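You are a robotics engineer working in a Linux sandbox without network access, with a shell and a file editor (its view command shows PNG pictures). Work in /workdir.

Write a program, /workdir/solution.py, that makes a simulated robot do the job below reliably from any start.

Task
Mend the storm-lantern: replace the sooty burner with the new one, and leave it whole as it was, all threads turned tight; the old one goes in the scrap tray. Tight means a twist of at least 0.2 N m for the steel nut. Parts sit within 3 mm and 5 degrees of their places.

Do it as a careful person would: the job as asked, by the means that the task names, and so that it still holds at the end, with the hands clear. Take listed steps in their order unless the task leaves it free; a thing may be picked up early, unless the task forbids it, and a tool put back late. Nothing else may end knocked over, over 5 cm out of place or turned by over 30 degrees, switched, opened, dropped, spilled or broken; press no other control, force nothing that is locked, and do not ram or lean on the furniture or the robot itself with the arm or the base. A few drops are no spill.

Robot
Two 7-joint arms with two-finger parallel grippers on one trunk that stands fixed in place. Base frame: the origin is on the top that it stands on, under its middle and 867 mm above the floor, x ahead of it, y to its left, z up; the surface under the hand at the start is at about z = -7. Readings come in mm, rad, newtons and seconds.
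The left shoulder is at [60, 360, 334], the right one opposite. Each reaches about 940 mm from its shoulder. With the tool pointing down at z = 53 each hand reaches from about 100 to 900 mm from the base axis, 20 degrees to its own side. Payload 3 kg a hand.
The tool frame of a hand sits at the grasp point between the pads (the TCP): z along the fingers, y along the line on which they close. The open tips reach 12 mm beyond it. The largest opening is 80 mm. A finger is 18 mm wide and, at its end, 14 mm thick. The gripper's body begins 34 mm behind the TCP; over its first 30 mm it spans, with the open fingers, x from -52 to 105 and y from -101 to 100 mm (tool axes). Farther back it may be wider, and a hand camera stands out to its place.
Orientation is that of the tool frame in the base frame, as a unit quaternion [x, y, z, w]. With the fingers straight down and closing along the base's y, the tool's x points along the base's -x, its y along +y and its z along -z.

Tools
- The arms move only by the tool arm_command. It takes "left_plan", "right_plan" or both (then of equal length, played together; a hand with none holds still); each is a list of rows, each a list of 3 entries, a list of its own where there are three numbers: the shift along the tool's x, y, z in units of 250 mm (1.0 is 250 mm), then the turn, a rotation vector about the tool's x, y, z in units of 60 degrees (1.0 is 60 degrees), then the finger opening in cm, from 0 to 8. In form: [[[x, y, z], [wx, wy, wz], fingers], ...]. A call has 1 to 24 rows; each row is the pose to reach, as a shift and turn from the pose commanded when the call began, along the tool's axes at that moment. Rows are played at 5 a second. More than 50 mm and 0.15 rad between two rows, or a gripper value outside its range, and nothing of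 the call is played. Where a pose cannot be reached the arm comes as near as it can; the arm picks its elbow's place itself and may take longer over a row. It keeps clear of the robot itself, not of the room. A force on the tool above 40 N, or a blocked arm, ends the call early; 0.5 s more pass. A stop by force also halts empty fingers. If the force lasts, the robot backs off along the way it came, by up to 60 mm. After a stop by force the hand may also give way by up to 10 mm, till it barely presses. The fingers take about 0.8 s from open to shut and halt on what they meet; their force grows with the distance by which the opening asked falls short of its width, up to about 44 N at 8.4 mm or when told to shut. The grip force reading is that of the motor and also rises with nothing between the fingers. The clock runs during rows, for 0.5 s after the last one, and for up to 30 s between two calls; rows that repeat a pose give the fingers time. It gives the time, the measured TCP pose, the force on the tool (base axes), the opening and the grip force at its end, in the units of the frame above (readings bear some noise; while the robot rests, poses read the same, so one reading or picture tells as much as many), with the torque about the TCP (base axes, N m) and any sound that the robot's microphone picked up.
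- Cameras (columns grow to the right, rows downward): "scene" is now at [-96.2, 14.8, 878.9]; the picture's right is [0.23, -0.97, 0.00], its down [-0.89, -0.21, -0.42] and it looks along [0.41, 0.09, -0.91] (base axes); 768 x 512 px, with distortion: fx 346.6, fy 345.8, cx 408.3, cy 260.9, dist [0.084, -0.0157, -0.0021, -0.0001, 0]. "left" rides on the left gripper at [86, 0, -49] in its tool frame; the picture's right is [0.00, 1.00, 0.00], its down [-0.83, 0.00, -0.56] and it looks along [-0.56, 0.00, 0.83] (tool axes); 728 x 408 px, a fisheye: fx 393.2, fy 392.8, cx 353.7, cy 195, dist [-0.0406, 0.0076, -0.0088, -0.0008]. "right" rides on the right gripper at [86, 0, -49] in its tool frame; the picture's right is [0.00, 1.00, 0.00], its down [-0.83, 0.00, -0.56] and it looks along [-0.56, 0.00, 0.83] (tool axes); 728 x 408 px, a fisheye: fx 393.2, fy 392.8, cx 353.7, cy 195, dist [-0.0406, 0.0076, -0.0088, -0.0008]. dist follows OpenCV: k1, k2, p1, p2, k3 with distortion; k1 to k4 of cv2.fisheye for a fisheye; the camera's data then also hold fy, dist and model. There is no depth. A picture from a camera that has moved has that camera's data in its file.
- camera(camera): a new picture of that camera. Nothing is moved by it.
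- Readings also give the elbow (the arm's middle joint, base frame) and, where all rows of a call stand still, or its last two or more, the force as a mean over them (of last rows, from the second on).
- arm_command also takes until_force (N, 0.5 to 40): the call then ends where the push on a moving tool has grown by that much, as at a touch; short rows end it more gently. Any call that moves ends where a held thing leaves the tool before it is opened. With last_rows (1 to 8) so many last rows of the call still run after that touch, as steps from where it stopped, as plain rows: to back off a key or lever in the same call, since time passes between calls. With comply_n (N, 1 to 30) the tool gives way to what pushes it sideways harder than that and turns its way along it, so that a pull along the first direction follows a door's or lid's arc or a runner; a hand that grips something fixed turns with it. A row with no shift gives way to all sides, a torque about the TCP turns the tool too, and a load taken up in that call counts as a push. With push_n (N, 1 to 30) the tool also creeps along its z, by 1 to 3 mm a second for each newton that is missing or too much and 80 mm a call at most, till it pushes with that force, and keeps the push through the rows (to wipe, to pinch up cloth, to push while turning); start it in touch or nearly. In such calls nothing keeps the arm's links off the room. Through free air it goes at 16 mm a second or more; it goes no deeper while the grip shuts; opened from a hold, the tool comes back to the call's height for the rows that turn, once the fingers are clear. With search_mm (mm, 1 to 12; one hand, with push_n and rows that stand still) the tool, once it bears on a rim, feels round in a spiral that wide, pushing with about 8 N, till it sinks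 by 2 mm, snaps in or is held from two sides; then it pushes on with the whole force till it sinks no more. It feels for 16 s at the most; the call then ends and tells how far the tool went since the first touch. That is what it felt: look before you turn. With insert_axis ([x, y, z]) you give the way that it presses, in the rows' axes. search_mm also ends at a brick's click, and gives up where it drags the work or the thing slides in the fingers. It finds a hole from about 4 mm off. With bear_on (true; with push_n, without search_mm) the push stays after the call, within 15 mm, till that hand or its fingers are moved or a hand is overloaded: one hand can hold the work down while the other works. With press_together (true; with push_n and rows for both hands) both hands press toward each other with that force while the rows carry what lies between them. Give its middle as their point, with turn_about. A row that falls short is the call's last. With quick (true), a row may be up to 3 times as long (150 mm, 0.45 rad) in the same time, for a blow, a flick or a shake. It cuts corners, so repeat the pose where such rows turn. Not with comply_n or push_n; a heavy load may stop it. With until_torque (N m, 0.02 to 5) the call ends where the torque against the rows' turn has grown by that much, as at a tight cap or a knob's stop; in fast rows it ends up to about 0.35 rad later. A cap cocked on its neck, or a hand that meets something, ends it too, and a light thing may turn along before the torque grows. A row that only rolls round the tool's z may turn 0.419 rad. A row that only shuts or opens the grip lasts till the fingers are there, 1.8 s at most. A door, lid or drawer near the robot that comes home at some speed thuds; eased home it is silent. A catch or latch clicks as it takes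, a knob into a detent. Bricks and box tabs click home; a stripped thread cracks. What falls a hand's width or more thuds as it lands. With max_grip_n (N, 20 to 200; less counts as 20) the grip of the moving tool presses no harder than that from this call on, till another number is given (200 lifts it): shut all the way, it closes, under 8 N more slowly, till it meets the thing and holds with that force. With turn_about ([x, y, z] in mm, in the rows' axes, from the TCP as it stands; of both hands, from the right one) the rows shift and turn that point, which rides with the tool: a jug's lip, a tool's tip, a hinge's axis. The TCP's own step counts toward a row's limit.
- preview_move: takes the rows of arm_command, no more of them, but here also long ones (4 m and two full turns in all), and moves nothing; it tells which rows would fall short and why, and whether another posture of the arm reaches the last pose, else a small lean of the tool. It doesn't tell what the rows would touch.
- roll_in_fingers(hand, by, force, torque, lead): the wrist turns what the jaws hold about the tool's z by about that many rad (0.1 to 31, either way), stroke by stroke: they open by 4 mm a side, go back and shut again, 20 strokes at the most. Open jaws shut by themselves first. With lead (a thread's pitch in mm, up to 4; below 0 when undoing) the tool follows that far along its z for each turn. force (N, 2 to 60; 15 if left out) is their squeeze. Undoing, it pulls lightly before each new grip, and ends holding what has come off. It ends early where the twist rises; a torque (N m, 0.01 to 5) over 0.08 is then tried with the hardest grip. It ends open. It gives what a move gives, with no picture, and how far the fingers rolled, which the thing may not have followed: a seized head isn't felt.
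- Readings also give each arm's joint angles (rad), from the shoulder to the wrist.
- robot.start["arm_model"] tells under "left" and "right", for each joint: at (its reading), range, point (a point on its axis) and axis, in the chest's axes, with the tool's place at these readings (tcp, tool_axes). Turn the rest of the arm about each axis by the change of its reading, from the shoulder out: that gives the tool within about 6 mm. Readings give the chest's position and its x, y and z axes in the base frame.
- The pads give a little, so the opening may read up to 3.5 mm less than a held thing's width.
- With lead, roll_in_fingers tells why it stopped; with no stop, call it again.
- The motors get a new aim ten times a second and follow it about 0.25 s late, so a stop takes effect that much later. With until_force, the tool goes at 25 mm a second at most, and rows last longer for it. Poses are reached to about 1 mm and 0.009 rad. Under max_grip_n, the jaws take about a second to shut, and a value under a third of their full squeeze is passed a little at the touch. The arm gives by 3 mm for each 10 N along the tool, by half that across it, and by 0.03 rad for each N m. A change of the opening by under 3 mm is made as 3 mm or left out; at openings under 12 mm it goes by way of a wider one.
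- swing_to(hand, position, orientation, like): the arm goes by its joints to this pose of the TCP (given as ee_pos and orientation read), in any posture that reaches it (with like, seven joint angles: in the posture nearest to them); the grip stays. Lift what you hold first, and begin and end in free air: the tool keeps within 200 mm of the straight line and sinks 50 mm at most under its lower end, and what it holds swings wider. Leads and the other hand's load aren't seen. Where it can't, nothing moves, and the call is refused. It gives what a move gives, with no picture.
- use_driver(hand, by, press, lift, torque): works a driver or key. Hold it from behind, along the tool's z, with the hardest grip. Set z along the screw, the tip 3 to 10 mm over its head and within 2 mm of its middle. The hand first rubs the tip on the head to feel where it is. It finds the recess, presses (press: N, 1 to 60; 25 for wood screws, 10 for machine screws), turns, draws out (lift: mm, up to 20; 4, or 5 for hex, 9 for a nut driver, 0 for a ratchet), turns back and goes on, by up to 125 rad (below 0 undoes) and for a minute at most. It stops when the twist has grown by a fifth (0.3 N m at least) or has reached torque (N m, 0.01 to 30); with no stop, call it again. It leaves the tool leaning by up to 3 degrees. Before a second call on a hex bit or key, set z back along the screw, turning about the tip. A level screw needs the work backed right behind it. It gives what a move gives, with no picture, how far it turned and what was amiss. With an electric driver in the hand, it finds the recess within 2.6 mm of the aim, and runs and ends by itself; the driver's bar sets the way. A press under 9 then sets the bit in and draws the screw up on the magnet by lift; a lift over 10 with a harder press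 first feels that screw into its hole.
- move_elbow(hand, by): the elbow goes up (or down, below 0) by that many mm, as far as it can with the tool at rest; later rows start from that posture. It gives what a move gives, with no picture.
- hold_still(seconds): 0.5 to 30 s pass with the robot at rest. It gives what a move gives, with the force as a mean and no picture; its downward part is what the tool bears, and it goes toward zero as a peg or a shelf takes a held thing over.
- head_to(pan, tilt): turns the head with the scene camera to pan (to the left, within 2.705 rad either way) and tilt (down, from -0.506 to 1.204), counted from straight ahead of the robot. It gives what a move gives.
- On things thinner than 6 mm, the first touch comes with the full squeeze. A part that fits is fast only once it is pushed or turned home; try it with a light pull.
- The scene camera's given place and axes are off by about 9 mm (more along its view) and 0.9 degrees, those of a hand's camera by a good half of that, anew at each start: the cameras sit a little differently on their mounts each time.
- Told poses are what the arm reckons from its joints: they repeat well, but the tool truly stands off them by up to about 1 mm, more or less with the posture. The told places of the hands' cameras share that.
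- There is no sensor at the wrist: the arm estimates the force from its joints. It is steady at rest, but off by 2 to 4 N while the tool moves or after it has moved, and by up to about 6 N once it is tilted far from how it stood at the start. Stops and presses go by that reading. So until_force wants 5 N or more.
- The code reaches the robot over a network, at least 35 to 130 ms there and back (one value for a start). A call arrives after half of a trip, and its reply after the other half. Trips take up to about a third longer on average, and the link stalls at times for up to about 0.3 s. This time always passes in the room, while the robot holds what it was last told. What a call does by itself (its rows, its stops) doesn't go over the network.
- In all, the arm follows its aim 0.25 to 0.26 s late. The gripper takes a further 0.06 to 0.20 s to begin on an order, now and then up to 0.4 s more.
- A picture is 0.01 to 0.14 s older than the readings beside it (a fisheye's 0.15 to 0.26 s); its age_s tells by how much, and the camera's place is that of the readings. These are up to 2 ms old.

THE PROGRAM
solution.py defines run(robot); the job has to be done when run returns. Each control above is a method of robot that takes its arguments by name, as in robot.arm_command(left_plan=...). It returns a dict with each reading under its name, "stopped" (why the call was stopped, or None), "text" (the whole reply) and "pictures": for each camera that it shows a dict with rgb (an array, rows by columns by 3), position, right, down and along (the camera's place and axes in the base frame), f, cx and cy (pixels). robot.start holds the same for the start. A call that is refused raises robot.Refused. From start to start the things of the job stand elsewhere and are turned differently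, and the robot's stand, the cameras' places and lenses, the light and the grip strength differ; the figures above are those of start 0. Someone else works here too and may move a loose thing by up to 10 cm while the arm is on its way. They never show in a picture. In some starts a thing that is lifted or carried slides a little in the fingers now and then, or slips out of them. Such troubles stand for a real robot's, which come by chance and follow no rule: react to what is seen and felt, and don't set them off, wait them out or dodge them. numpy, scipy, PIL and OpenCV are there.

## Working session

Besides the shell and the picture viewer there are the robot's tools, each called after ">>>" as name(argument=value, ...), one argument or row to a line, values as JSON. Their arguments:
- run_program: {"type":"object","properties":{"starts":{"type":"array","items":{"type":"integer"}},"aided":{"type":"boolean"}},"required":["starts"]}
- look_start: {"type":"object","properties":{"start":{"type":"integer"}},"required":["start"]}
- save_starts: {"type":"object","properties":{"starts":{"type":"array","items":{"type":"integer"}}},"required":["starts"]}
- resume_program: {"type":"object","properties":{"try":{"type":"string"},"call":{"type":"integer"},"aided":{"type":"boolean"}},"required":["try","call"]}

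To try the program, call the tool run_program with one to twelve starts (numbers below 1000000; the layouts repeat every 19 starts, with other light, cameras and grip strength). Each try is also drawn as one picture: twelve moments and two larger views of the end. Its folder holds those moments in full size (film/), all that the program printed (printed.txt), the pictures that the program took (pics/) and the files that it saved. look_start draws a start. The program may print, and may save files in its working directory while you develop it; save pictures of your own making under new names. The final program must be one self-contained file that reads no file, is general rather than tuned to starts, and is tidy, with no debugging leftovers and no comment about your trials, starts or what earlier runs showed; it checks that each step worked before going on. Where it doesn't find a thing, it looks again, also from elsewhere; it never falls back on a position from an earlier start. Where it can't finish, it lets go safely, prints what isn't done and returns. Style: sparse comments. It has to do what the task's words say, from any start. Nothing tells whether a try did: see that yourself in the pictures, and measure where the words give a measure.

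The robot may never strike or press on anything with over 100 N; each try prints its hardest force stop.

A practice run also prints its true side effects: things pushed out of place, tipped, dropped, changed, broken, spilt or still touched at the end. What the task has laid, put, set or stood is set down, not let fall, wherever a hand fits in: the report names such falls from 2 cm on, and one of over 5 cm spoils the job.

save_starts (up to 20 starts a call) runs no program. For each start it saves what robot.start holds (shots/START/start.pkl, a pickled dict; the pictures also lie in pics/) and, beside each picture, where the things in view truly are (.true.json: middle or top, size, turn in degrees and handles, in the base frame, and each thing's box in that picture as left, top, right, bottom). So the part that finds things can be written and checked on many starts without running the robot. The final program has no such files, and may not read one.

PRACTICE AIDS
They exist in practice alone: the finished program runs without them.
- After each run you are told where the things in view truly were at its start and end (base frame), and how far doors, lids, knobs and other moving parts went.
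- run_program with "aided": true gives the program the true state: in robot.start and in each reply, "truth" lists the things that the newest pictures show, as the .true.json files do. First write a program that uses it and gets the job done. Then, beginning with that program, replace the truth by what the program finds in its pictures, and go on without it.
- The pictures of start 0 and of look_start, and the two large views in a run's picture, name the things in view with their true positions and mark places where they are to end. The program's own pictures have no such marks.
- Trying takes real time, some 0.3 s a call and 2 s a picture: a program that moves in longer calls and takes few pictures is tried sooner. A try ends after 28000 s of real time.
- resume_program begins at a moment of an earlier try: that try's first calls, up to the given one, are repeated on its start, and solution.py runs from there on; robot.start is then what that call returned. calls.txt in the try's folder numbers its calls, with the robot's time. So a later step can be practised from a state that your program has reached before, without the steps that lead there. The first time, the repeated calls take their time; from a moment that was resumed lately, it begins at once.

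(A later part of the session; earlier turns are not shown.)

>>> run_program(
  starts=[19,21,22,23,25,26,28,29,31,34,35,36],
  aided=true,
)

```text
start 19: the program ran to its end; ended at 1239 s after 810 calls; force stops 0; side effects: none; picture: runs/016_start19/film.png
truly, at the start (base frame, mm): red lantern tank middle [242.0, 142.0, 95.0], turned -102.0 degrees; new burner middle [333.0, 411.0, 25.0], turned -168.0 degrees; glass chimney middle [242.0, 142.0, 106.0], turned -102.0 degrees; red lantern hood middle [242.0, 142.0, 175.0], turned -102.0 degrees; steel nut middle [253.0, 196.0, 175.0], turned -102.0 degrees; steel nut middle [230.0, 88.0, 175.0], turned -102.0 degrees; sooty burner middle [242.0, 142.0, 64.0], turned -102.0 degrees; scrap top [226.0, -105.0, 6.0], turned -102.0 degrees; nut cracker lever middle [696.0, 171.0, 199.0], turned to -75.0 degrees (shut -75.0, open 4.0); soda maker head middle [711.0, -162.0, 319.0], turned to 80.0 degrees (shut 0.0, open 80.0); soda bottle middle [560.0, -25.0, 93.0], turned -96.0 degrees; gas button middle [765.0, -168.0, 328.0], slid to -0.0 (shut 0.0, open 5.0); pecan middle [582.0, 43.0, 4.0], turned -16.0 degrees; pecan middle [589.0, 98.0, 4.0], turned -16.0 degrees; pecan middle [627.0, 38.0, 4.0], turned -16.0 degrees; pecan middle [633.0, 93.0, 4.0], turned -16.0 degrees
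truly, at the end (base frame, mm): red lantern tank middle [244.0, 144.0, 95.0], turned -105.0 degrees; new burner middle [244.0, 142.0, 64.0], turned -75.0 degrees; glass chimney middle [244.0, 143.0, 106.0], turned -121.0 degrees; red lantern hood middle [245.0, 144.0, 175.0], turned -105.0 degrees; steel nut middle [259.0, 197.0, 175.0], turned 115.0 degrees; steel nut middle [230.0, 91.0, 175.0], turned -169.0 degrees; sooty burner middle [225.0, -104.0, 29.0], turned -48.0 degrees; scrap top [226.0, -104.0, 6.0], turned -102.0 degrees; wind-up lamp switch middle [463.0, -537.0, 126.0], turned to -11.0 degrees (shut -11.0, open 11.0); lamp crank middle [448.0, -673.0, 42.0], turned to -0.0 degrees (shut 0.0, open 360.0); coffee caddy middle [445.0, 712.0, 36.0], turned -96.0 degrees
truly, parts that move: nut cracker lever turns from -75 (shut) to 4 (open) degrees: -75 at the start, -75 to -75 on the way, -75 at the end; soda maker head turns from 0 (shut) to 80 (open) degrees: 80 at the start, 80 to 80 on the way, 80 at the end; gas button slides from 0 (shut) to 5 (open) mm: -0 at the start, -0 to -0 on the way, -0 at the end; pressing cup slides from 0 (shut) to 82 (open) mm: 82 at the start, 82 to 82 on the way, 82 at the end; lamp crank turns from 0 (shut) to 360 (open) degrees: -0 at the start, -0 to -0 on the way, -0 at the end; wind-up lamp switch turns from -11 (shut) to 11 (open) degrees: -11 at the start, -11 to -11 on the way, -11 at the end; filter tap turns from 0 (shut) to 90 (open) degrees: 0 at the start, 0 to 0 on the way, 0 at the end

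start 21: the program ran to its end; ended at 1062 s after 696 calls; force stops 0; side effects: none; picture: runs/016_start21/film.png
truly, at the start (base frame, mm): red lantern tank middle [234.0, -165.0, 96.0], turned -130.0 degrees; new burner middle [218.0, 16.0, 26.0], turned 145.0 degrees; glass chimney middle [234.0, -165.0, 107.0], turned -130.0 degrees; red lantern hood middle [234.0, -165.0, 176.0], turned -130.0 degrees; steel nut middle [270.0, -123.0, 176.0], turned -130.0 degrees; steel nut middle [199.0, -208.0, 176.0], turned -130.0 degrees; sooty burner middle [234.0, -165.0, 65.0], turned -130.0 degrees; scrap top [276.0, -361.0, 7.0], turned -88.0 degrees; nut cracker lever middle [675.0, 0.0, 201.0], turned to -75.0 degrees (shut -75.0, open 4.0); soda maker head middle [751.0, -326.0, 320.0], turned to 80.0 degrees (shut 0.0, open 80.0); soda bottle middle [577.0, -218.0, 94.0], turned -86.0 degrees; filter tap middle [613.0, -557.0, 182.0], turned to 0.0 degrees (shut 0.0, open 90.0); gas button middle [806.0, -321.0, 329.0], slid to -0.0 (shut 0.0, open 5.0); filter top middle [753.0, -546.0, 344.0], turned -86.0 degrees; pecan middle [583.0, -93.0, 5.0], turned -6.0 degrees; pecan middle [587.0, -148.0, 5.0], turned -6.0 degrees
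truly, at the end (base frame, mm): red lantern tank middle [236.0, -164.0, 96.0], turned -132.0 degrees; new burner middle [237.0, -165.0, 65.0], turned 97.0 degrees; glass chimney middle [237.0, -165.0, 107.0], turned 130.0 degrees; red lantern hood middle [237.0, -163.0, 176.0], turned -132.0 degrees; steel nut middle [273.0, -123.0, 176.0], turned -39.0 degrees; steel nut middle [199.0, -205.0, 176.0], turned 178.0 degrees; sooty burner middle [277.0, -363.0, 30.0], turned -172.0 degrees; scrap top [277.0, -361.0, 7.0], turned -88.0 degrees; wind-up lamp switch middle [578.0, -740.0, 127.0], turned to -11.0 degrees (shut -11.0, open 11.0); water jug middle [432.0, -660.0, 69.0], turned 64.0 degrees; filter tap middle [613.0, -557.0, 182.0], turned to 0.0 degrees (shut 0.0, open 90.0); wind-up lamp middle [579.0, -770.0, 59.0], turned -86.0 degrees
truly, parts that move: nut cracker lever turns from -75 (shut) to 4 (open) degrees: -75 at the start, -75 to -75 on the way, -75 at the end; soda maker head turns from 0 (shut) to 80 (open) degrees: 80 at the start, 80 to 80 on the way, 80 at the end; filter tap turns from 0 (shut) to 90 (open) degrees: 0 at the start, 0 to 0 on the way, 0 at the end; gas button slides from 0 (shut) to 5 (open) mm: -0 at the start, -0 to -0 on the way, -0 at the end; wind-up lamp switch turns from -11 (shut) to 11 (open) degrees: -11 at the start, -11 to -11 on the way, -11 at the end; pressing cup slides from 0 (shut) to 82 (open) mm: 82 at the start, 82 to 82 on the way, 82 at the end

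start 22: the program ran to its end; ended at 1131 s after 739 calls; force stops 0; side effects: none; picture: runs/016_start22/film.png
truly, at the start (base frame, mm): red lantern tank middle [273.0, 106.0, 97.0], turned -105.0 degrees; new burner middle [243.0, 343.0, 28.0], turned -178.0 degrees; glass chimney middle [273.0, 106.0, 109.0], turned -105.0 degrees; red lantern hood middle [273.0, 106.0, 177.0], turned -105.0 degrees; steel nut middle [287.0, 159.0, 177.0], turned -105.0 degrees; steel nut middle [259.0, 53.0, 177.0], turned -105.0 degrees; sooty burner middle [273.0, 106.0, 66.0], turned -105.0 degrees; scrap top [289.0, -153.0, 9.0], turned -94.0 degrees; pressing cup middle [703.0, 398.0, 197.0], slid to 82.0 (shut 0.0, open 82.0); soda maker head middle [710.0, -203.0, 322.0], turned to 80.0 degrees (shut 0.0, open 80.0); soda bottle middle [551.0, -75.0, 96.0], turned -93.0 degrees; gas button middle [765.0, -205.0, 330.0], slid to -0.0 (shut 0.0, open 5.0); nut cracker lever middle [674.0, 129.0, 202.0], turned to -75.0 degrees (shut -75.0, open 4.0); orange half middle [516.0, 429.0, 26.0], turned -93.0 degrees; orange half middle [452.0, 470.0, 26.0], turned -93.0 degrees; pecan middle [569.0, -6.0, 6.0], turned -13.0 degrees
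truly, at the end (base frame, mm): red lantern tank middle [273.0, 109.0, 97.0], turned -107.0 degrees; new burner middle [274.0, 108.0, 66.0], turned 154.0 degrees; glass chimney middle [273.0, 108.0, 109.0], turned -97.0 degrees; red lantern hood middle [274.0, 110.0, 177.0], turned -107.0 degrees; steel nut middle [289.0, 162.0, 177.0], turned -136.0 degrees; steel nut middle [258.0, 56.0, 177.0], turned -45.0 degrees; sooty burner middle [289.0, -153.0, 32.0], turned -110.0 degrees; scrap top [289.0, -153.0, 9.0], turned -94.0 degrees; wind-up lamp switch middle [488.0, -593.0, 128.0], turned to -11.0 degrees (shut -11.0, open 11.0); lamp crank middle [481.0, -729.0, 45.0], turned to -0.0 degrees (shut 0.0, open 360.0); coffee caddy middle [389.0, 653.0, 38.0], turned -93.0 degrees; wind-up lamp middle [486.0, -623.0, 61.0], turned -93.0 degrees; coffee bean jar middle [523.0, 737.0, 46.0], turned -93.0 degrees
truly, parts that move: pressing cup slides from 0 (shut) to 82 (open) mm: 82 at the start, 82 to 82 on the way, 82 at the end; soda maker head turns from 0 (shut) to 80 (open) degrees: 80 at the start, 80 to 80 on the way, 80 at the end; gas button slides from 0 (shut) to 5 (open) mm: -0 at the start, -0 to -0 on the way, -0 at the end; nut cracker lever turns from -75 (shut) to 4 (open) degrees: -75 at the start, -75 to -75 on the way, -75 at the end; wind-up lamp switch turns from -11 (shut) to 11 (open) degrees: -11 at the start, -11 to -11 on the way, -11 at the end; lamp crank turns from 0 (shut) to 360 (open) degrees: -0 at the start, -0 to -0 on the way, -0 at the end; filter tap turns from 0 (shut) to 90 (open) degrees: 0 at the start, 0 to 0 on the way, 0 at the end

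start 23: the program ran to its end; ended at 487 s after 294 calls; force stops 0; side effects: pl hood is still touched; picture: runs/016_start23/film.png
truly, at the start (base frame, mm): red lantern tank middle [224.0, 190.0, 95.0], turned -79.0 degrees; new burner middle [189.0, 366.0, 25.0], turned -163.0 degrees; glass chimney middle [224.0, 190.0, 106.0], turned -79.0 degrees; red lantern hood middle [224.0, 190.0, 175.0], turned -79.0 degrees; steel nut middle [213.0, 244.0, 175.0], turned -79.0 degrees; steel nut middle [235.0, 136.0, 175.0], turned -79.0 degrees; sooty burner middle [224.0, 190.0, 64.0], turned -79.0 degrees; scrap top [214.0, 3.0, 6.0], turned -108.0 degrees; nut cracker lever middle [659.0, 186.0, 200.0], turned to -75.0 degrees (shut -75.0, open 4.0); soda bottle middle [553.0, -28.0, 93.0], turned -88.0 degrees; soda maker head middle [722.0, -142.0, 319.0], turned to 80.0 degrees (shut 0.0, open 80.0); gas button middle [777.0, -140.0, 328.0], slid to -0.0 (shut 0.0, open 5.0); pecan middle [565.0, 42.0, 4.0], turned -8.0 degrees; pecan middle [563.0, 97.0, 4.0], turned -8.0 degrees; pecan middle [610.0, 44.0, 4.0], turned -8.0 degrees; pecan middle [608.0, 99.0, 4.0], turned -8.0 degrees
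truly, at the end (base frame, mm): red lantern tank middle [225.0, 187.0, 95.0], turned -76.0 degrees; new burner middle [189.0, 366.0, 25.0], turned -163.0 degrees; glass chimney middle [225.0, 187.0, 106.0], turned -76.0 degrees; red lantern hood middle [381.0, -769.0, 455.0], turned 139.0 degrees; steel nut middle [197.0, 303.0, 10.0], turned -109.0 degrees; steel nut middle [372.0, 25.0, 1.0], turned -16.0 degrees; sooty burner middle [225.0, 187.0, 64.0], turned -76.0 degrees; scrap top [214.0, 3.0, 6.0], turned -108.0 degrees; wind-up lamp switch middle [531.0, -549.0, 126.0], turned to -11.0 degrees (shut -11.0, open 11.0); coffee bean jar middle [459.0, 779.0, 43.0], turned -88.0 degrees; coffee caddy middle [333.0, 685.0, 36.0], turned -88.0 degrees; lamp crank middle [535.0, -686.0, 43.0], turned to -0.0 degrees (shut 0.0, open 360.0)
truly, parts that move: nut cracker lever turns from -75 (shut) to 4 (open) degrees: -75 at the start, -75 to -75 on the way, -75 at the end; soda maker head turns from 0 (shut) to 80 (open) degrees: 80 at the start, 80 to 80 on the way, 80 at the end; gas button slides from 0 (shut) to 5 (open) mm: -0 at the start, -0 to -0 on the way, -0 at the end; pressing cup slides from 0 (shut) to 82 (open) mm: 82 at the start, 82 to 82 on the way, 82 at the end; wind-up lamp switch turns from -11 (shut) to 11 (open) degrees: -11 at the start, -11 to -11 on the way, -11 at the end; lamp crank turns from 0 (shut) to 360 (open) degrees: -0 at the start, -0 to -0 on the way, -0 at the end; filter tap turns from 0 (shut) to 90 (open) degrees: 0 at the start, 0 to 0 on the way, 0 at the end

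start 25: the program ran to its end; ended at 1081 s after 726 calls; force stops 0; side effects: none; picture: runs/016_start25/film.png
truly, at the start (base frame, mm): red lantern tank middle [292.0, -80.0, 97.0], turned -91.0 degrees; new burner middle [214.0, 108.0, 28.0], turned 67.0 degrees; glass chimney middle [292.0, -80.0, 109.0], turned -91.0 degrees; red lantern hood middle [292.0, -80.0, 177.0], turned -91.0 degrees; steel nut middle [293.0, -25.0, 177.0], turned -91.0 degrees; steel nut middle [291.0, -135.0, 177.0], turned -91.0 degrees; sooty burner middle [292.0, -80.0, 67.0], turned -91.0 degrees; scrap top [363.0, -280.0, 9.0], turned -80.0 degrees; nut cracker lever middle [655.0, 83.0, 202.0], turned to -75.0 degrees (shut -75.0, open 4.0); filter tap middle [652.0, -476.0, 183.0], turned to 0.0 degrees (shut 0.0, open 90.0); soda maker head middle [765.0, -232.0, 322.0], turned to 80.0 degrees (shut 0.0, open 80.0); mug middle [504.0, -409.0, 42.0], turned -60.0 degrees; water jug middle [483.0, -598.0, 71.0], turned 70.0 degrees; soda bottle middle [581.0, -144.0, 96.0], turned -80.0 degrees; filter top middle [790.0, -451.0, 346.0], turned -80.0 degrees; wiping cloth middle [370.0, -470.0, -1.0], its own corners [[278.0, -402.0, 2.0], [301.0, -557.0, -1.0], [457.0, -536.0, 1.0], [433.0, -381.0, -1.0]], 100% lying open
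truly, at the end (base frame, mm): red lantern tank middle [287.0, -85.0, 97.0], turned -98.0 degrees; new burner middle [290.0, -89.0, 72.0], turned 48.0 degrees; glass chimney middle [287.0, -85.0, 109.0], turned 145.0 degrees; red lantern hood middle [287.0, -84.0, 177.0], turned -98.0 degrees; steel nut middle [294.0, -31.0, 177.0], turned 21.0 degrees; steel nut middle [279.0, -140.0, 177.0], turned -31.0 degrees; sooty burner middle [362.0, -282.0, 32.0], turned -124.0 degrees; scrap top [363.0, -281.0, 9.0], turned -80.0 degrees; wind-up lamp switch middle [636.0, -662.0, 129.0], turned to -11.0 degrees (shut -11.0, open 11.0); water jug middle [483.0, -598.0, 71.0], turned 70.0 degrees; coffee bean jar middle [370.0, 641.0, 46.0], turned -80.0 degrees
truly, parts that move: nut cracker lever turns from -75 (shut) to 4 (open) degrees: -75 at the start, -75 to -75 on the way, -75 at the end; filter tap turns from 0 (shut) to 90 (open) degrees: 0 at the start, 0 to 0 on the way, 0 at the end; soda maker head turns from 0 (shut) to 80 (open) degrees: 80 at the start, 80 to 80 on the way, 80 at the end; gas button slides from 0 (shut) to 5 (open) mm: -0 at the start, -0 to -0 on the way, -0 at the end; wind-up lamp switch turns from -11 (shut) to 11 (open) degrees: -11 at the start, -11 to -11 on the way, -11 at the end; pressing cup slides from 0 (shut) to 82 (open) mm: 82 at the start, 82 to 82 on the way, 82 at the end

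start 26: the program ran to its end; ended at 647 s after 390 calls; force stops 3, the hardest at 79 N; side effects: windup lamp tipped; windup lamp was pushed out of place; picture: runs/016_start26/film.png
truly, at the start (base frame, mm): red lantern tank middle [225.0, -183.0, 99.0], turned -69.0 degrees; new burner middle [169.0, -20.0, 29.0], turned -67.0 degrees; glass chimney middle [225.0, -183.0, 110.0], turned -69.0 degrees; red lantern hood middle [225.0, -183.0, 179.0], turned -69.0 degrees; steel nut middle [205.0, -132.0, 179.0], turned -69.0 degrees; steel nut middle [245.0, -235.0, 179.0], turned -69.0 degrees; sooty burner middle [225.0, -183.0, 68.0], turned -69.0 degrees; scrap top [275.0, -343.0, 10.0], turned -83.0 degrees; nut cracker lever middle [639.0, 10.0, 203.0], turned to -75.0 degrees (shut -75.0, open 4.0); filter tap middle [604.0, -549.0, 184.0], turned to 0.0 degrees (shut 0.0, open 90.0); mug middle [460.0, -473.0, 43.0], turned -63.0 degrees; soda maker head middle [731.0, -311.0, 323.0], turned to 80.0 degrees (shut 0.0, open 80.0); water jug middle [429.0, -661.0, 72.0], turned 67.0 degrees; soda bottle middle [552.0, -213.0, 97.0], turned -83.0 degrees; filter top middle [743.0, -531.0, 347.0], turned -83.0 degrees; wiping cloth middle [323.0, -526.0, 0.0], its own corners [[235.0, -453.0, 3.0], [249.0, -609.0, 0.0], [406.0, -597.0, 2.0], [391.0, -441.0, 0.0]], 100% lying open
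truly, at the end (base frame, mm): red lantern tank middle [225.0, -185.0, 99.0], turned -68.0 degrees; new burner middle [169.0, -20.0, 29.0], turned -67.0 degrees; glass chimney middle [397.0, -120.0, 52.0], turned -12.0 degrees; red lantern hood middle [349.0, 120.0, 18.0], turned -60.0 degrees; steel nut middle [348.0, 1.0, 4.0], turned 15.0 degrees; steel nut middle [277.0, 1.0, 13.0], turned -64.0 degrees; sooty burner middle [361.0, -147.0, 14.0], turned 35.0 degrees; scrap top [275.0, -343.0, 10.0], turned -83.0 degrees; water jug middle [434.0, -657.0, 72.0], turned 62.0 degrees; filter tap middle [604.0, -549.0, 184.0], turned to 0.0 degrees (shut 0.0, open 90.0)
truly, parts that move: nut cracker lever turns from -75 (shut) to 4 (open) degrees: -75 at the start, -75 to -75 on the way, -75 at the end; filter tap turns from 0 (shut) to 90 (open) degrees: 0 at the start, 0 to 0 on the way, 0 at the end; soda maker head turns from 0 (shut) to 80 (open) degrees: 80 at the start, 80 to 80 on the way, 80 at the end; wind-up lamp switch turns from -11 (shut) to 11 (open) degrees: -11 at the start, -11 to -11 on the way, -11 at the end; gas button slides from 0 (shut) to 5 (open) mm: -0 at the start, -0 to -0 on the way, -0 at the end; pressing cup slides from 0 (shut) to 82 (open) mm: 82 at the start, 82 to 82 on the way, 82 at the end; lamp crank turns from 0 (shut) to 360 (open) degrees: -0 at the start, -0 to 1.6 on the way, 1.6 at the end

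start 28: the program ran to its end; ended at 1173 s after 777 calls; force stops 0; side effects: none; picture: runs/016_start28/film.png
truly, at the start (base frame, mm): red lantern tank middle [244.0, -231.0, 101.0], turned -65.0 degrees; new burner middle [175.0, -51.0, 31.0], turned -78.0 degrees; glass chimney middle [244.0, -231.0, 112.0], turned -65.0 degrees; red lantern hood middle [244.0, -231.0, 181.0], turned -65.0 degrees; steel nut middle [220.0, -182.0, 181.0], turned -65.0 degrees; steel nut middle [267.0, -281.0, 181.0], turned -65.0 degrees; sooty burner middle [244.0, -231.0, 70.0], turned -65.0 degrees; scrap top [336.0, -387.0, 12.0], turned -148.0 degrees; nut cracker lever middle [663.0, -136.0, 206.0], turned to -75.0 degrees (shut -75.0, open 4.0); pressing cup middle [613.0, 129.0, 201.0], slid to 82.0 (shut 0.0, open 82.0); tumbler middle [586.0, -11.0, 42.0], turned -76.0 degrees; nut cracker middle [611.0, -149.0, 37.0], turned -76.0 degrees; scrap tray middle [336.0, -387.0, 19.0], turned -148.0 degrees; pecan middle [631.0, -232.0, 10.0], turned 4.0 degrees; orange half middle [425.0, 105.0, 30.0], turned -76.0 degrees; pecan middle [588.0, -243.0, 10.0], turned 4.0 degrees
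truly, at the end (base frame, mm): red lantern tank middle [262.0, -221.0, 101.0], turned -78.0 degrees; new burner middle [263.0, -222.0, 69.0], turned -108.0 degrees; glass chimney middle [263.0, -222.0, 112.0], turned -80.0 degrees; red lantern hood middle [262.0, -222.0, 181.0], turned -78.0 degrees; steel nut middle [250.0, -167.0, 181.0], turned -21.0 degrees; steel nut middle [273.0, -275.0, 181.0], turned -61.0 degrees; sooty burner middle [338.0, -388.0, 35.0], turned -23.0 degrees; scrap top [337.0, -387.0, 12.0], turned -148.0 degrees; water jug middle [535.0, -828.0, 74.0], turned 74.0 degrees; filter tap middle [696.0, -695.0, 187.0], turned to 0.0 degrees (shut 0.0, open 90.0)
truly, parts that move: nut cracker lever turns from -75 (shut) to 4 (open) degrees: -75 at the start, -75 to -75 on the way, -75 at the end; pressing cup slides from 0 (shut) to 82 (open) mm: 82 at the start, 82 to 82 on the way, 82 at the end; soda maker head turns from 0 (shut) to 80 (open) degrees: 80 at the start, 80 to 80 on the way, 80 at the end; filter tap turns from 0 (shut) to 90 (open) degrees: 0 at the start, 0 to 0 on the way, 0 at the end

start 29: the program ran to its end; ended at 1163 s after 771 calls; force stops 1, the hardest at 40 N; side effects: none; picture: runs/016_start29/film.png
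truly, at the start (base frame, mm): red lantern tank middle [238.0, -118.0, 100.0], turned -83.0 degrees; new burner middle [189.0, 36.0, 30.0], turned 93.0 degrees; glass chimney middle [238.0, -118.0, 111.0], turned -83.0 degrees; red lantern hood middle [238.0, -118.0, 180.0], turned -83.0 degrees; steel nut middle [232.0, -63.0, 180.0], turned -83.0 degrees; steel nut middle [244.0, -173.0, 180.0], turned -83.0 degrees; sooty burner middle [238.0, -118.0, 69.0], turned -83.0 degrees; scrap top [282.0, -346.0, 11.0], turned -87.0 degrees; nut cracker lever middle [639.0, -45.0, 204.0], turned to -75.0 degrees (shut -75.0, open 4.0); filter tap middle [584.0, -602.0, 185.0], turned to 0.0 degrees (shut 0.0, open 90.0); pressing cup middle [632.0, 226.0, 200.0], slid to 82.0 (shut 0.0, open 82.0); filter top middle [723.0, -590.0, 348.0], turned -85.0 degrees; water jug middle [404.0, -707.0, 73.0], turned 65.0 degrees; tumbler middle [584.0, 91.0, 41.0], turned -85.0 degrees; mug middle [442.0, -520.0, 44.0], turned -65.0 degrees; nut cracker middle [586.0, -49.0, 36.0], turned -85.0 degrees
truly, at the end (base frame, mm): red lantern tank middle [236.0, -117.0, 100.0], turned -86.0 degrees; new burner middle [236.0, -117.0, 69.0], turned 25.0 degrees; glass chimney middle [236.0, -116.0, 111.0], turned -72.0 degrees; red lantern hood middle [236.0, -117.0, 180.0], turned -86.0 degrees; steel nut middle [232.0, -62.0, 180.0], turned -29.0 degrees; steel nut middle [240.0, -172.0, 180.0], turned 46.0 degrees; sooty burner middle [282.0, -347.0, 34.0], turned -141.0 degrees; scrap top [282.0, -346.0, 11.0], turned -87.0 degrees; wind-up lamp switch middle [550.0, -785.0, 131.0], turned to -11.0 degrees (shut -11.0, open 11.0); filter tap middle [584.0, -602.0, 185.0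], turned to 0.0 degrees (shut 0.0, open 90.0); water jug middle [404.0, -707.0, 73.0], turned 65.0 degrees; filter top middle [723.0, -590.0, 348.0], turned -85.0 degrees; wind-up lamp middle [552.0, -815.0, 63.0], turned -85.0 degrees
truly, parts that move: nut cracker lever turns from -75 (shut) to 4 (open) degrees: -75 at the start, -75 to -75 on the way, -75 at the end; filter tap turns from 0 (shut) to 90 (open) degrees: 0 at the start, 0 to 0 on the way, 0 at the end; pressing cup slides from 0 (shut) to 82 (open) mm: 82 at the start, 82 to 82 on the way, 82 at the end; wind-up lamp switch turns from -11 (shut) to 11 (open) degrees: -11 at the start, -11 to -11 on the way, -11 at the end; soda maker head turns from 0 (shut) to 80 (open) degrees: 80 at the start, 80 to 80 on the way, 80 at the end

start 31: the program ran to its end; ended at 1402 s after 926 calls; force stops 0; side effects: none; picture: runs/016_start31/film.png
truly, at the start (base frame, mm): red lantern tank middle [237.0, -95.0, 100.0], turned -56.0 degrees; new burner middle [188.0, 38.0, 31.0], turned 54.0 degrees; glass chimney middle [237.0, -95.0, 112.0], turned -56.0 degrees; red lantern hood middle [237.0, -95.0, 180.0], turned -56.0 degrees; steel nut middle [206.0, -49.0, 180.0], turned -56.0 degrees; steel nut middle [267.0, -141.0, 180.0], turned -56.0 degrees; sooty burner middle [237.0, -95.0, 69.0], turned -56.0 degrees; scrap top [289.0, -254.0, 12.0], turned 78.0 degrees; nut cracker lever middle [680.0, -25.0, 205.0], turned to -75.0 degrees (shut -75.0, open 4.0); filter tap middle [677.0, -585.0, 186.0], turned to 0.0 degrees (shut 0.0, open 90.0); pressing cup middle [646.0, 243.0, 200.0], slid to 82.0 (shut 0.0, open 82.0); mug middle [529.0, -517.0, 45.0], turned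 -60.0 degrees; water jug middle [509.0, -707.0, 74.0], turned 70.0 degrees; filter top middle [815.0, -559.0, 349.0], turned -80.0 degrees; wiping cloth middle [395.0, -579.0, 1.0], its own corners [[303.0, -511.0, 5.0], [326.0, -666.0, 1.0], [482.0, -645.0, 4.0], [458.0, -489.0, 1.0]], 100% lying open; tumbler middle [611.0, 105.0, 41.0], turned -80.0 degrees
truly, at the end (base frame, mm): red lantern tank middle [213.0, -139.0, 100.0], turned -94.0 degrees; new burner middle [212.0, -139.0, 69.0], turned -65.0 degrees; glass chimney middle [213.0, -139.0, 112.0], turned 171.0 degrees; red lantern hood middle [213.0, -140.0, 180.0], turned -94.0 degrees; steel nut middle [216.0, -84.0, 180.0], turned 119.0 degrees; steel nut middle [209.0, -194.0, 180.0], turned -51.0 degrees; sooty burner middle [285.0, -288.0, 35.0], turned -48.0 degrees; scrap top [287.0, -288.0, 12.0], turned 78.0 degrees; water jug middle [509.0, -707.0, 74.0], turned 70.0 degrees; wind-up lamp switch middle [662.0, -771.0, 131.0], turned to -11.0 degrees (shut -11.0, open 11.0); filter tap middle [677.0, -585.0, 186.0], turned to 0.0 degrees (shut 0.0, open 90.0)
truly, parts that move: nut cracker lever turns from -75 (shut) to 4 (open) degrees: -75 at the start, -75 to -75 on the way, -75 at the end; filter tap turns from 0 (shut) to 90 (open) degrees: 0 at the start, 0 to 0 on the way, 0 at the end; pressing cup slides from 0 (shut) to 82 (open) mm: 82 at the start, 82 to 82 on the way, 82 at the end; wind-up lamp switch turns from -11 (shut) to 11 (open) degrees: -11 at the start, -11 to -11 on the way, -11 at the end; soda maker head turns from 0 (shut) to 80 (open) degrees: 80 at the start, 80 to 80 on the way, 80 at the end

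start 34: the program ran to its end; ended at 1288 s after 846 calls; force stops 1, the hardest at 40 N; side effects: filter top broken; spilled 10 ml or g; something was spilt; picture: runs/016_start34/film.png
truly, at the start (base frame, mm): red lantern tank middle [230.0, 151.0, 97.0], turned -105.0 degrees; new burner middle [366.0, 363.0, 11.0], turned 18.0 degrees; glass chimney middle [230.0, 151.0, 108.0], turned -105.0 degrees; red lantern hood middle [230.0, 151.0, 177.0], turned -105.0 degrees; steel nut middle [244.0, 205.0, 177.0], turned -105.0 degrees; steel nut middle [216.0, 98.0, 177.0], turned -105.0 degrees; sooty burner middle [230.0, 151.0, 66.0], turned -105.0 degrees; scrap top [270.0, -164.0, 8.0], turned -89.0 degrees; soda maker head middle [716.0, -193.0, 321.0], turned to 80.0 degrees (shut 0.0, open 80.0); gas button middle [771.0, -195.0, 330.0], slid to -0.0 (shut 0.0, open 5.0); nut cracker lever middle [680.0, 139.0, 202.0], turned to -75.0 degrees (shut -75.0, open 4.0); soda bottle middle [557.0, -65.0, 95.0], turned -93.0 degrees; soda maker middle [708.0, -192.0, 160.0], turned -93.0 degrees; porridge bowl middle [750.0, -4.0, 25.0], turned -93.0 degrees; pecan middle [620.0, 2.0, 6.0], turned -13.0 degrees; pecan middle [575.0, 4.0, 6.0], turned -13.0 degrees
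truly, at the end (base frame, mm): red lantern tank middle [225.0, 154.0, 97.0], turned -111.0 degrees; new burner middle [225.0, 154.0, 66.0], turned 120.0 degrees; glass chimney middle [225.0, 154.0, 108.0], turned -109.0 degrees; red lantern hood middle [226.0, 155.0, 177.0], turned -112.0 degrees; steel nut middle [245.0, 206.0, 177.0], turned -163.0 degrees; steel nut middle [205.0, 103.0, 177.0], turned 63.0 degrees; sooty burner middle [270.0, -165.0, 31.0], turned 9.0 degrees; scrap top [270.0, -164.0, 8.0], turned -89.0 degrees; wind-up lamp switch middle [494.0, -583.0, 128.0], turned to -11.0 degrees (shut -11.0, open 11.0); lamp crank middle [487.0, -719.0, 44.0], turned to -0.0 degrees (shut 0.0, open 360.0); coffee caddy middle [395.0, 663.0, 38.0], turned -93.0 degrees; coffee bean jar middle [529.0, 747.0, 45.0], turned -93.0 degrees; wind-up lamp middle [492.0, -613.0, 60.0], turned -93.0 degrees
truly, parts that move: soda maker head turns from 0 (shut) to 80 (open) degrees: 80 at the start, 80 to 80 on the way, 80 at the end; gas button slides from 0 (shut) to 5 (open) mm: -0 at the start, -0 to -0 on the way, -0 at the end; nut cracker lever turns from -75 (shut) to 4 (open) degrees: -75 at the start, -75 to -75 on the way, -75 at the end; pressing cup slides from 0 (shut) to 82 (open) mm: 82 at the start, 82 to 82 on the way, 82 at the end; wind-up lamp switch turns from -11 (shut) to 11 (open) degrees: -11 at the start, -11 to -11 on the way, -11 at the end; filter tap turns from 0 (shut) to 90 (open) degrees: 0 at the start, 0 to 0 on the way, 0 at the end; lamp crank turns from 0 (shut) to 360 (open) degrees: -0 at the start, -0 to -0 on the way, -0 at the end

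start 35: the program ran to its end; ended at 1697 s after 1110 calls; force stops 4, the hardest at 64 N; side effects: none; picture: runs/016_start35/film.png
truly, at the start (base frame, mm): red lantern tank middle [293.0, 372.0, 96.0], turned -96.0 degrees; new burner middle [438.0, 532.0, 17.0], turned -75.0 degrees; glass chimney middle [293.0, 372.0, 107.0], turned -96.0 degrees; red lantern hood middle [293.0, 372.0, 176.0], turned -96.0 degrees; steel nut middle [299.0, 427.0, 176.0], turned -96.0 degrees; steel nut middle [287.0, 317.0, 176.0], turned -96.0 degrees; sooty burner middle [293.0, 372.0, 65.0], turned -96.0 degrees; scrap top [302.0, 125.0, 7.0], turned -96.0 degrees; soda maker head middle [699.0, -4.0, 320.0], turned to 80.0 degrees (shut 0.0, open 80.0); gas button middle [753.0, -12.0, 329.0], slid to -0.0 (shut 0.0, open 5.0); filter top middle [651.0, -220.0, 344.0], turned -99.0 degrees; soda maker middle [691.0, -3.0, 159.0], turned -99.0 degrees; filter crock middle [629.0, -216.0, 214.0], turned -99.0 degrees; filter tap middle [513.0, -199.0, 181.0], turned to 0.0 degrees (shut 0.0, open 90.0); soda bottle middle [553.0, 139.0, 94.0], turned -99.0 degrees; filter stand middle [659.0, -221.0, 67.0], turned -99.0 degrees
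truly, at the end (base frame, mm): red lantern tank middle [299.0, 379.0, 96.0], turned -102.0 degrees; new burner middle [300.0, 379.0, 65.0], turned 75.0 degrees; glass chimney middle [300.0, 379.0, 107.0], turned -104.0 degrees; red lantern hood middle [299.0, 378.0, 176.0], turned -102.0 degrees; steel nut middle [310.0, 432.0, 176.0], turned -178.0 degrees; steel nut middle [287.0, 325.0, 176.0], turned 30.0 degrees; sooty burner middle [303.0, 125.0, 30.0], turned 140.0 degrees; scrap top [303.0, 125.0, 7.0], turned -96.0 degrees; coffee caddy middle [468.0, 880.0, 37.0], turned -99.0 degrees
truly, parts that move: soda maker head turns from 0 (shut) to 80 (open) degrees: 80 at the start, 80 to 80 on the way, 80 at the end; gas button slides from 0 (shut) to 5 (open) mm: -0 at the start, -0 to -0 on the way, -0 at the end; filter tap turns from 0 (shut) to 90 (open) degrees: 0 at the start, 0 to 0 on the way, 0 at the end; pressing cup slides from 0 (shut) to 82 (open) mm: 82 at the start, 82 to 82 on the way, 82 at the end; nut cracker lever turns from -75 (shut) to 4 (open) degrees: -75 at the start, -75 to -75 on the way, -75 at the end; wind-up lamp switch turns from -11 (shut) to 11 (open) degrees: -11 at the start, -11 to -11 on the way, -11 at the end; lamp crank turns from 0 (shut) to 360 (open) degrees: -0 at the start, -0 to -0 on the way, -0 at the end; kitchen scale tare button slides from 0 (shut) to 2 (open) mm: -0 at the start, -0 to -0 on the way, -0 at the end

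start 36: the program ran to its end; ended at 1369 s after 859 calls; force stops 7, the hardest at 142 N; side effects: filter tap was changed; picture: runs/016_start36/film.png
truly, at the start (base frame, mm): red lantern tank middle [250.0, 7.0, 92.0], turned -67.0 degrees; new burner middle [220.0, 317.0, 22.0], turned 8.0 degrees; glass chimney middle [250.0, 7.0, 103.0], turned -67.0 degrees; red lantern hood middle [250.0, 7.0, 172.0], turned -67.0 degrees; steel nut middle [228.0, 58.0, 172.0], turned -67.0 degrees; steel nut middle [271.0, -43.0, 172.0], turned -67.0 degrees; sooty burner middle [250.0, 7.0, 61.0], turned -67.0 degrees; scrap top [323.0, -217.0, 3.0], turned -81.0 degrees; nut cracker lever middle [639.0, 138.0, 196.0], turned to -75.0 degrees (shut -75.0, open 4.0); pressing cup middle [613.0, 407.0, 192.0], slid to 82.0 (shut 0.0, open 82.0); soda maker head middle [740.0, -180.0, 316.0], turned to 80.0 degrees (shut 0.0, open 80.0); filter tap middle [621.0, -422.0, 177.0], turned to 0.0 degrees (shut 0.0, open 90.0); tumbler middle [574.0, 269.0, 33.0], turned -81.0 degrees; filter top middle [759.0, -400.0, 340.0], turned -81.0 degrees; nut cracker middle [586.0, 130.0, 28.0], turned -81.0 degrees; gas button middle [795.0, -172.0, 325.0], slid to -0.0 (shut 0.0, open 5.0)
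truly, at the end (base frame, mm): red lantern tank middle [249.0, 15.0, 92.0], turned -69.0 degrees; new burner middle [250.0, 14.0, 61.0], turned 47.0 degrees; glass chimney middle [249.0, 16.0, 103.0], turned 120.0 degrees; red lantern hood middle [249.0, 16.0, 172.0], turned -69.0 degrees; steel nut middle [229.0, 66.0, 172.0], turned -38.0 degrees; steel nut middle [269.0, -37.0, 172.0], turned -39.0 degrees; sooty burner middle [323.0, -216.0, 26.0], turned -75.0 degrees; scrap top [323.0, -215.0, 3.0], turned -81.0 degrees; coffee bean jar middle [370.0, 703.0, 40.0], turned -81.0 degrees; wind-up lamp switch middle [600.0, -607.0, 123.0], turned to -11.0 degrees (shut -11.0, open 11.0)
truly, parts that move: nut cracker lever turns from -75 (shut) to 4 (open) degrees: -75 at the start, -75 to -75 on the way, -75 at the end; pressing cup slides from 0 (shut) to 82 (open) mm: 82 at the start, 82 to 82 on the way, 82 at the end; soda maker head turns from 0 (shut) to 80 (open) degrees: 80 at the start, 80 to 80 on the way, 80 at the end; filter tap turns from 0 (shut) to 90 (open) degrees: 0 at the start, 0 to 38.2 on the way, 31.7 at the end; gas button slides from 0 (shut) to 5 (open) mm: -0 at the start, -0 to -0 on the way, -0 at the end; wind-up lamp switch turns from -11 (shut) to 11 (open) degrees: -11 at the start, -11 to -11 on the way, -11 at the end
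```

```bash
cd /workdir && ls && wc -l src/*.py && cat src/a_geom.py
```

```text
__pycache__
build.sh
crop.py
dev
lm.py
mont.py
pics
pl.sh
runs
shots
solution.py
src
start0
summ.py
v
  233 src/a_geom.py
  306 src/b_vision.py
  221 src/c_arm.py
  499 src/d_job.py
 1259 total
"""Mend the storm-lantern: open it, swap the sooty burner for the new one, close it tight.

Lengths are in mm, angles in degrees, poses are 4 x 4 matrices.
"""
from contextlib import suppress
from functools import partial
from itertools import groupby, product

import cv2
import numpy as np
from numpy.linalg import inv, norm
from scipy.ndimage import gaussian_filter1d, maximum_filter1d
from scipy.spatial import ConvexHull
from scipy.spatial.distance import cdist
from scipy.spatial.transform import Rotation

UP = np.array([0., 0., 1.])


class Setback(Exception):
    """A step went wrong in a way that another try may put right."""


class Failure(Exception):
    """The job cannot be finished."""


# ---------------------------------------------------------------- geometry

def frame(place=(0, 0, 0), turn=(0, 0, 0)):
    pose = np.eye(4)
    pose[:3, :3] = cv2.Rodrigues(np.radians(np.array(turn, float)))[0]
    pose[:3, 3] = place
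    return pose


def carry(pose, points):
    return np.asarray(points, float) @ pose[:3, :3].T + pose[:3, 3]


def raised(pose, height):
    return frame(UP * height) @ pose


def backed(pose, distance):
    return pose @ frame(-UP * distance)


def turned(pose, angle):
    """The pose turned about the vertical through its own origin."""
    return frame(pose[:3, 3], UP * angle) @ frame(-pose[:3, 3]) @ pose


def hand_pose(place, yaw=0, pitch=0):
    """Fingers down; a positive pitch lifts the camera's side of the hand."""
    return frame(place, UP * yaw) @ frame(turn=(0, 180 + pitch, 0))


def unit(v):
    return v / (norm(v, axis=-1, keepdims=True) + 1e-12)


def bearing(v):
    return np.degrees(np.arctan2(v[1], v[0]))


def wrap(angle, span=360):
    return (angle + span / 2) % span - span / 2


def swing(a, b):
    """The shortest turn that takes direction a to direction b."""
    axis = np.cross(a, b)
    return unit(axis) * bearing((a @ b, norm(axis)))


def rotvec(pose):
    return Rotation.from_matrix(pose[:3, :3]).as_rotvec(degrees=True)


def apart(a, b):
    """Distance and angle between two poses."""
    return norm(a[:3, 3] - b[:3, 3]), norm(rotvec(inv(a) @ b))


# ---------------------------------------------------------------- shapes

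class Solid:
    """A convex piece; its paint names the kind of edge that it shows in a picture."""

    def __init__(self, paint, points, corners=None):
        self.paint, self.points = paint, np.array(points, float)
        corners = self.points if corners is None else corners
        self.middle = self.points.mean(0)
        self.size = norm(self.points - self.middle, axis=1).max()
        opaque = paint not in ('glass', 'bore') and np.ptp(corners, axis=0).min() > 0.01
        self.faces = np.unique(ConvexHull(corners).equations.round(4), axis=0) if opaque else None
        rng = np.random.default_rng(0)
        a, b = rng.choice(corners, (2, int(3 * self.size)))
        self.cloud = np.r_[corners, a + (b - a) * rng.random((len(a), 1))]

    def cut(self, points, eye):
        """Which of the points it hides from the eye, and which it stands behind."""
        hit, front = np.zeros((2, len(points)), bool)
        if self.faces is None:
            return hit, front
        rays = unit(eye - points)
        off = self.middle - points
        near = (off ** 2).sum(1) - (off * rays).sum(1) ** 2 < self.size ** 2
        if near.any():
            slope = rays[near] @ self.faces[:, :3].T
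            t = -(points[near] @ self.faces[:, :3].T + self.faces[:, 3]) / (slope + 1e-12)
            leave = np.where(slope > 0, t, 1e9).min(1)
            hit[near] = np.where(slope < 0, t, -1e9).max(1) < leave - 0.05
            front[near] = leave > 0.4
        return hit & front, hit & ~front


def lathe(paint, *profile, x=0.):
    a = np.radians(np.arange(0, 360, 5))
    rings = np.array([np.c_[x + r * np.cos(a), r * np.sin(a), z + 0 * a] for r, z in profile])
    return Solid(paint, rings.reshape(-1, 3), rings[:, ::3].reshape(-1, 3))


def box(paint, xs, ys, zs):
    return Solid(paint, [(x, y, z) for x in xs for y in ys for z in zs])


def prism(paint, xs, *section):
    return Solid(paint, [(x, y, z) for x in xs for y, z in section])


def burner(paint, wick):
    return [lathe(paint, (16.5, 10), (16.5, 26.65)), lathe(paint, (8.3, 0), (8.3, 10)),
            lathe(paint, (16.9, 26.65), (14.8, 30), (10.9, 35.5), (5.6, 39)), lathe(wick, (4, 39), (4, 46))]


POSTS = (55, -55)
THREAD = 6  # turns of 1 mm that a nut makes on its post
TANK = [lathe('red', (68.8, 0), (70.9, 8), (71.8, 18), (71.3, 28), (63.5, 39.2)), lathe(None, (32, 39.2), (32, 49)),
        lathe('brass', (34.3, 57.8)), lathe('hollow', (31, 57.8)), lathe('dark', (10.5, 49.05)),
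        *[lathe('post', (3, 39.2), (3, 184.5), (2, 185.5), x=x) for x in POSTS],
        *[lathe('steel', (7.5, 154.3), (7.5, 159.3), x=x) for x in POSTS]]
HOOD = [box('red', (-69, 69), (-26.7, 26.7), (8.1, 14)), lathe('red', (32.8, 0), (32.8, 14)),
        lathe('red', (17, 14), (17, 34)), lathe('red', (22.1, 35.9), (16, 38.9), (8, 43)),
        *[lathe('hole', (4.15, 14.05), x=x) for x in POSTS]]
NUT = [lathe('steel', (13.5, 4), (13.5, 15)), lathe('face', (13.5, 15.02)), lathe('dark', (3.1, 15.05)),
       lathe(None, (7, 0), (7, 5))]
CHIMNEY = [lathe('glass', (27.9, 0), (27.9, 110)), lathe('bore', (25.1, 0), (25.1, 110)), lathe('rim', (27.9, 110))]
TRAY = [box('blue', (-49.2, 49.2), (-39.2, 39.2), (0, 21.5))]
BOARD = box(None, (-88, 88), (-310, 310), (-9, 0)).points
FINGER = [box('white', (8.75,), (9.41, 14.49), (-5, 10.08)), box('dark', (-8.75, 8.75), (0.07, 9.41), (-5, 9.93)),
          prism('white', (9.5,), (14.77, -5), (28.08, -25), (18.18, -25), (9.41, -5)),
          box(None, (-8, 8), (9, 13), (-5, 10)), prism(None, (-9, 9), (0, -6), (14, -6), (0, -25), (26, -25))]


class Body:
    """Solids at a pose in the frame of what carries them; without a base, in the room."""

    def __init__(self, solids, pose, base=None, height=0.):
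        self.solids, self.pose, self.base, self.height = solids, pose, base, height

    @property
    def world(self):
        return world_of(self.base) @ self.pose

    @property
    def centre(self):
        return carry(self.world, UP * self.height)

    def attach(self, base):
        self.pose, self.base = inv(world_of(base)) @ self.world, base

    def nudge(self, step):
        pivot = carry(self.pose, UP * self.height)
        self.pose = frame(pivot + step[:3], step[3:]) @ frame(-pivot) @ self.pose


def world_of(base):
    return np.eye(4) if base is None else base.world


class Thing(Body):
    """A thing of the job; a round one can rest at any of the given tilts."""

    def __init__(self, name, solids, height=0., tilts=None):
        super().__init__(solids, None, None, height)
        self.name, self.round, self.tilts, self.lost = name, bool(tilts), tilts or (0,), True
        self.paint, self.cloud = solids[0].paint, np.concatenate([solid.cloud for solid in solids])
        self.radius, self.top = norm(self.cloud[:, :2], axis=1).max(), self.cloud[:, 2].max()

    @property
    def tilt(self):
        return norm(swing(UP, self.world[:3, 2]))

    def resting(self, tilt, yaw):
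        """Its pose on a level top, with its bulk over the origin."""
        pose = frame(turn=UP * yaw) @ frame(turn=(0, tilt, 0))
        pose[:3, 3] = -np.r_[carry(pose, self.solids[0].middle)[:2], carry(pose, self.cloud)[:, 2].min()]
        return pose

    def spread(self, shift, rise):
        """How far a fit may move it while it rests."""
        lying = 25 < self.tilt < 155
        return shift, shift, rise, .01 + 2 * lying, .01 + 2 * lying, 2 * shift if lying or not self.round else .01


class Part(Thing):
    """A part of the lantern. It is gripped at `height` from straight above, else at `waist`;
    it comes to rest at `seat` and is free of it `depth` higher."""

    def __init__(self, name, solids, seat, depth, height, waist, width, gap, squeeze=30, tilts=None):
        super().__init__(name, solids, height, tilts)
        self.seat, self.depth, self.waist = frame(seat), depth, waist
        self.width, self.gap, self.squeeze = width, gap, squeeze


class Nut(Part):
    """A nut; its seat is the start of the thread, and `turns` tells how far down that it is."""

    def __init__(self, x):
        super().__init__('nut', NUT, (x, 0, 165.5 + THREAD), 14, 15.5, 15.5, 26, 36, tilts=(0, 90, 180))
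        self.turns = THREAD

    @property
    def sunk(self):
        return (self.seat - self.pose)[2, 3]

    def wind(self, turns):
        self.turns += turns
        self.pose = raised(self.seat, -np.clip(self.turns, 0, THREAD))
```

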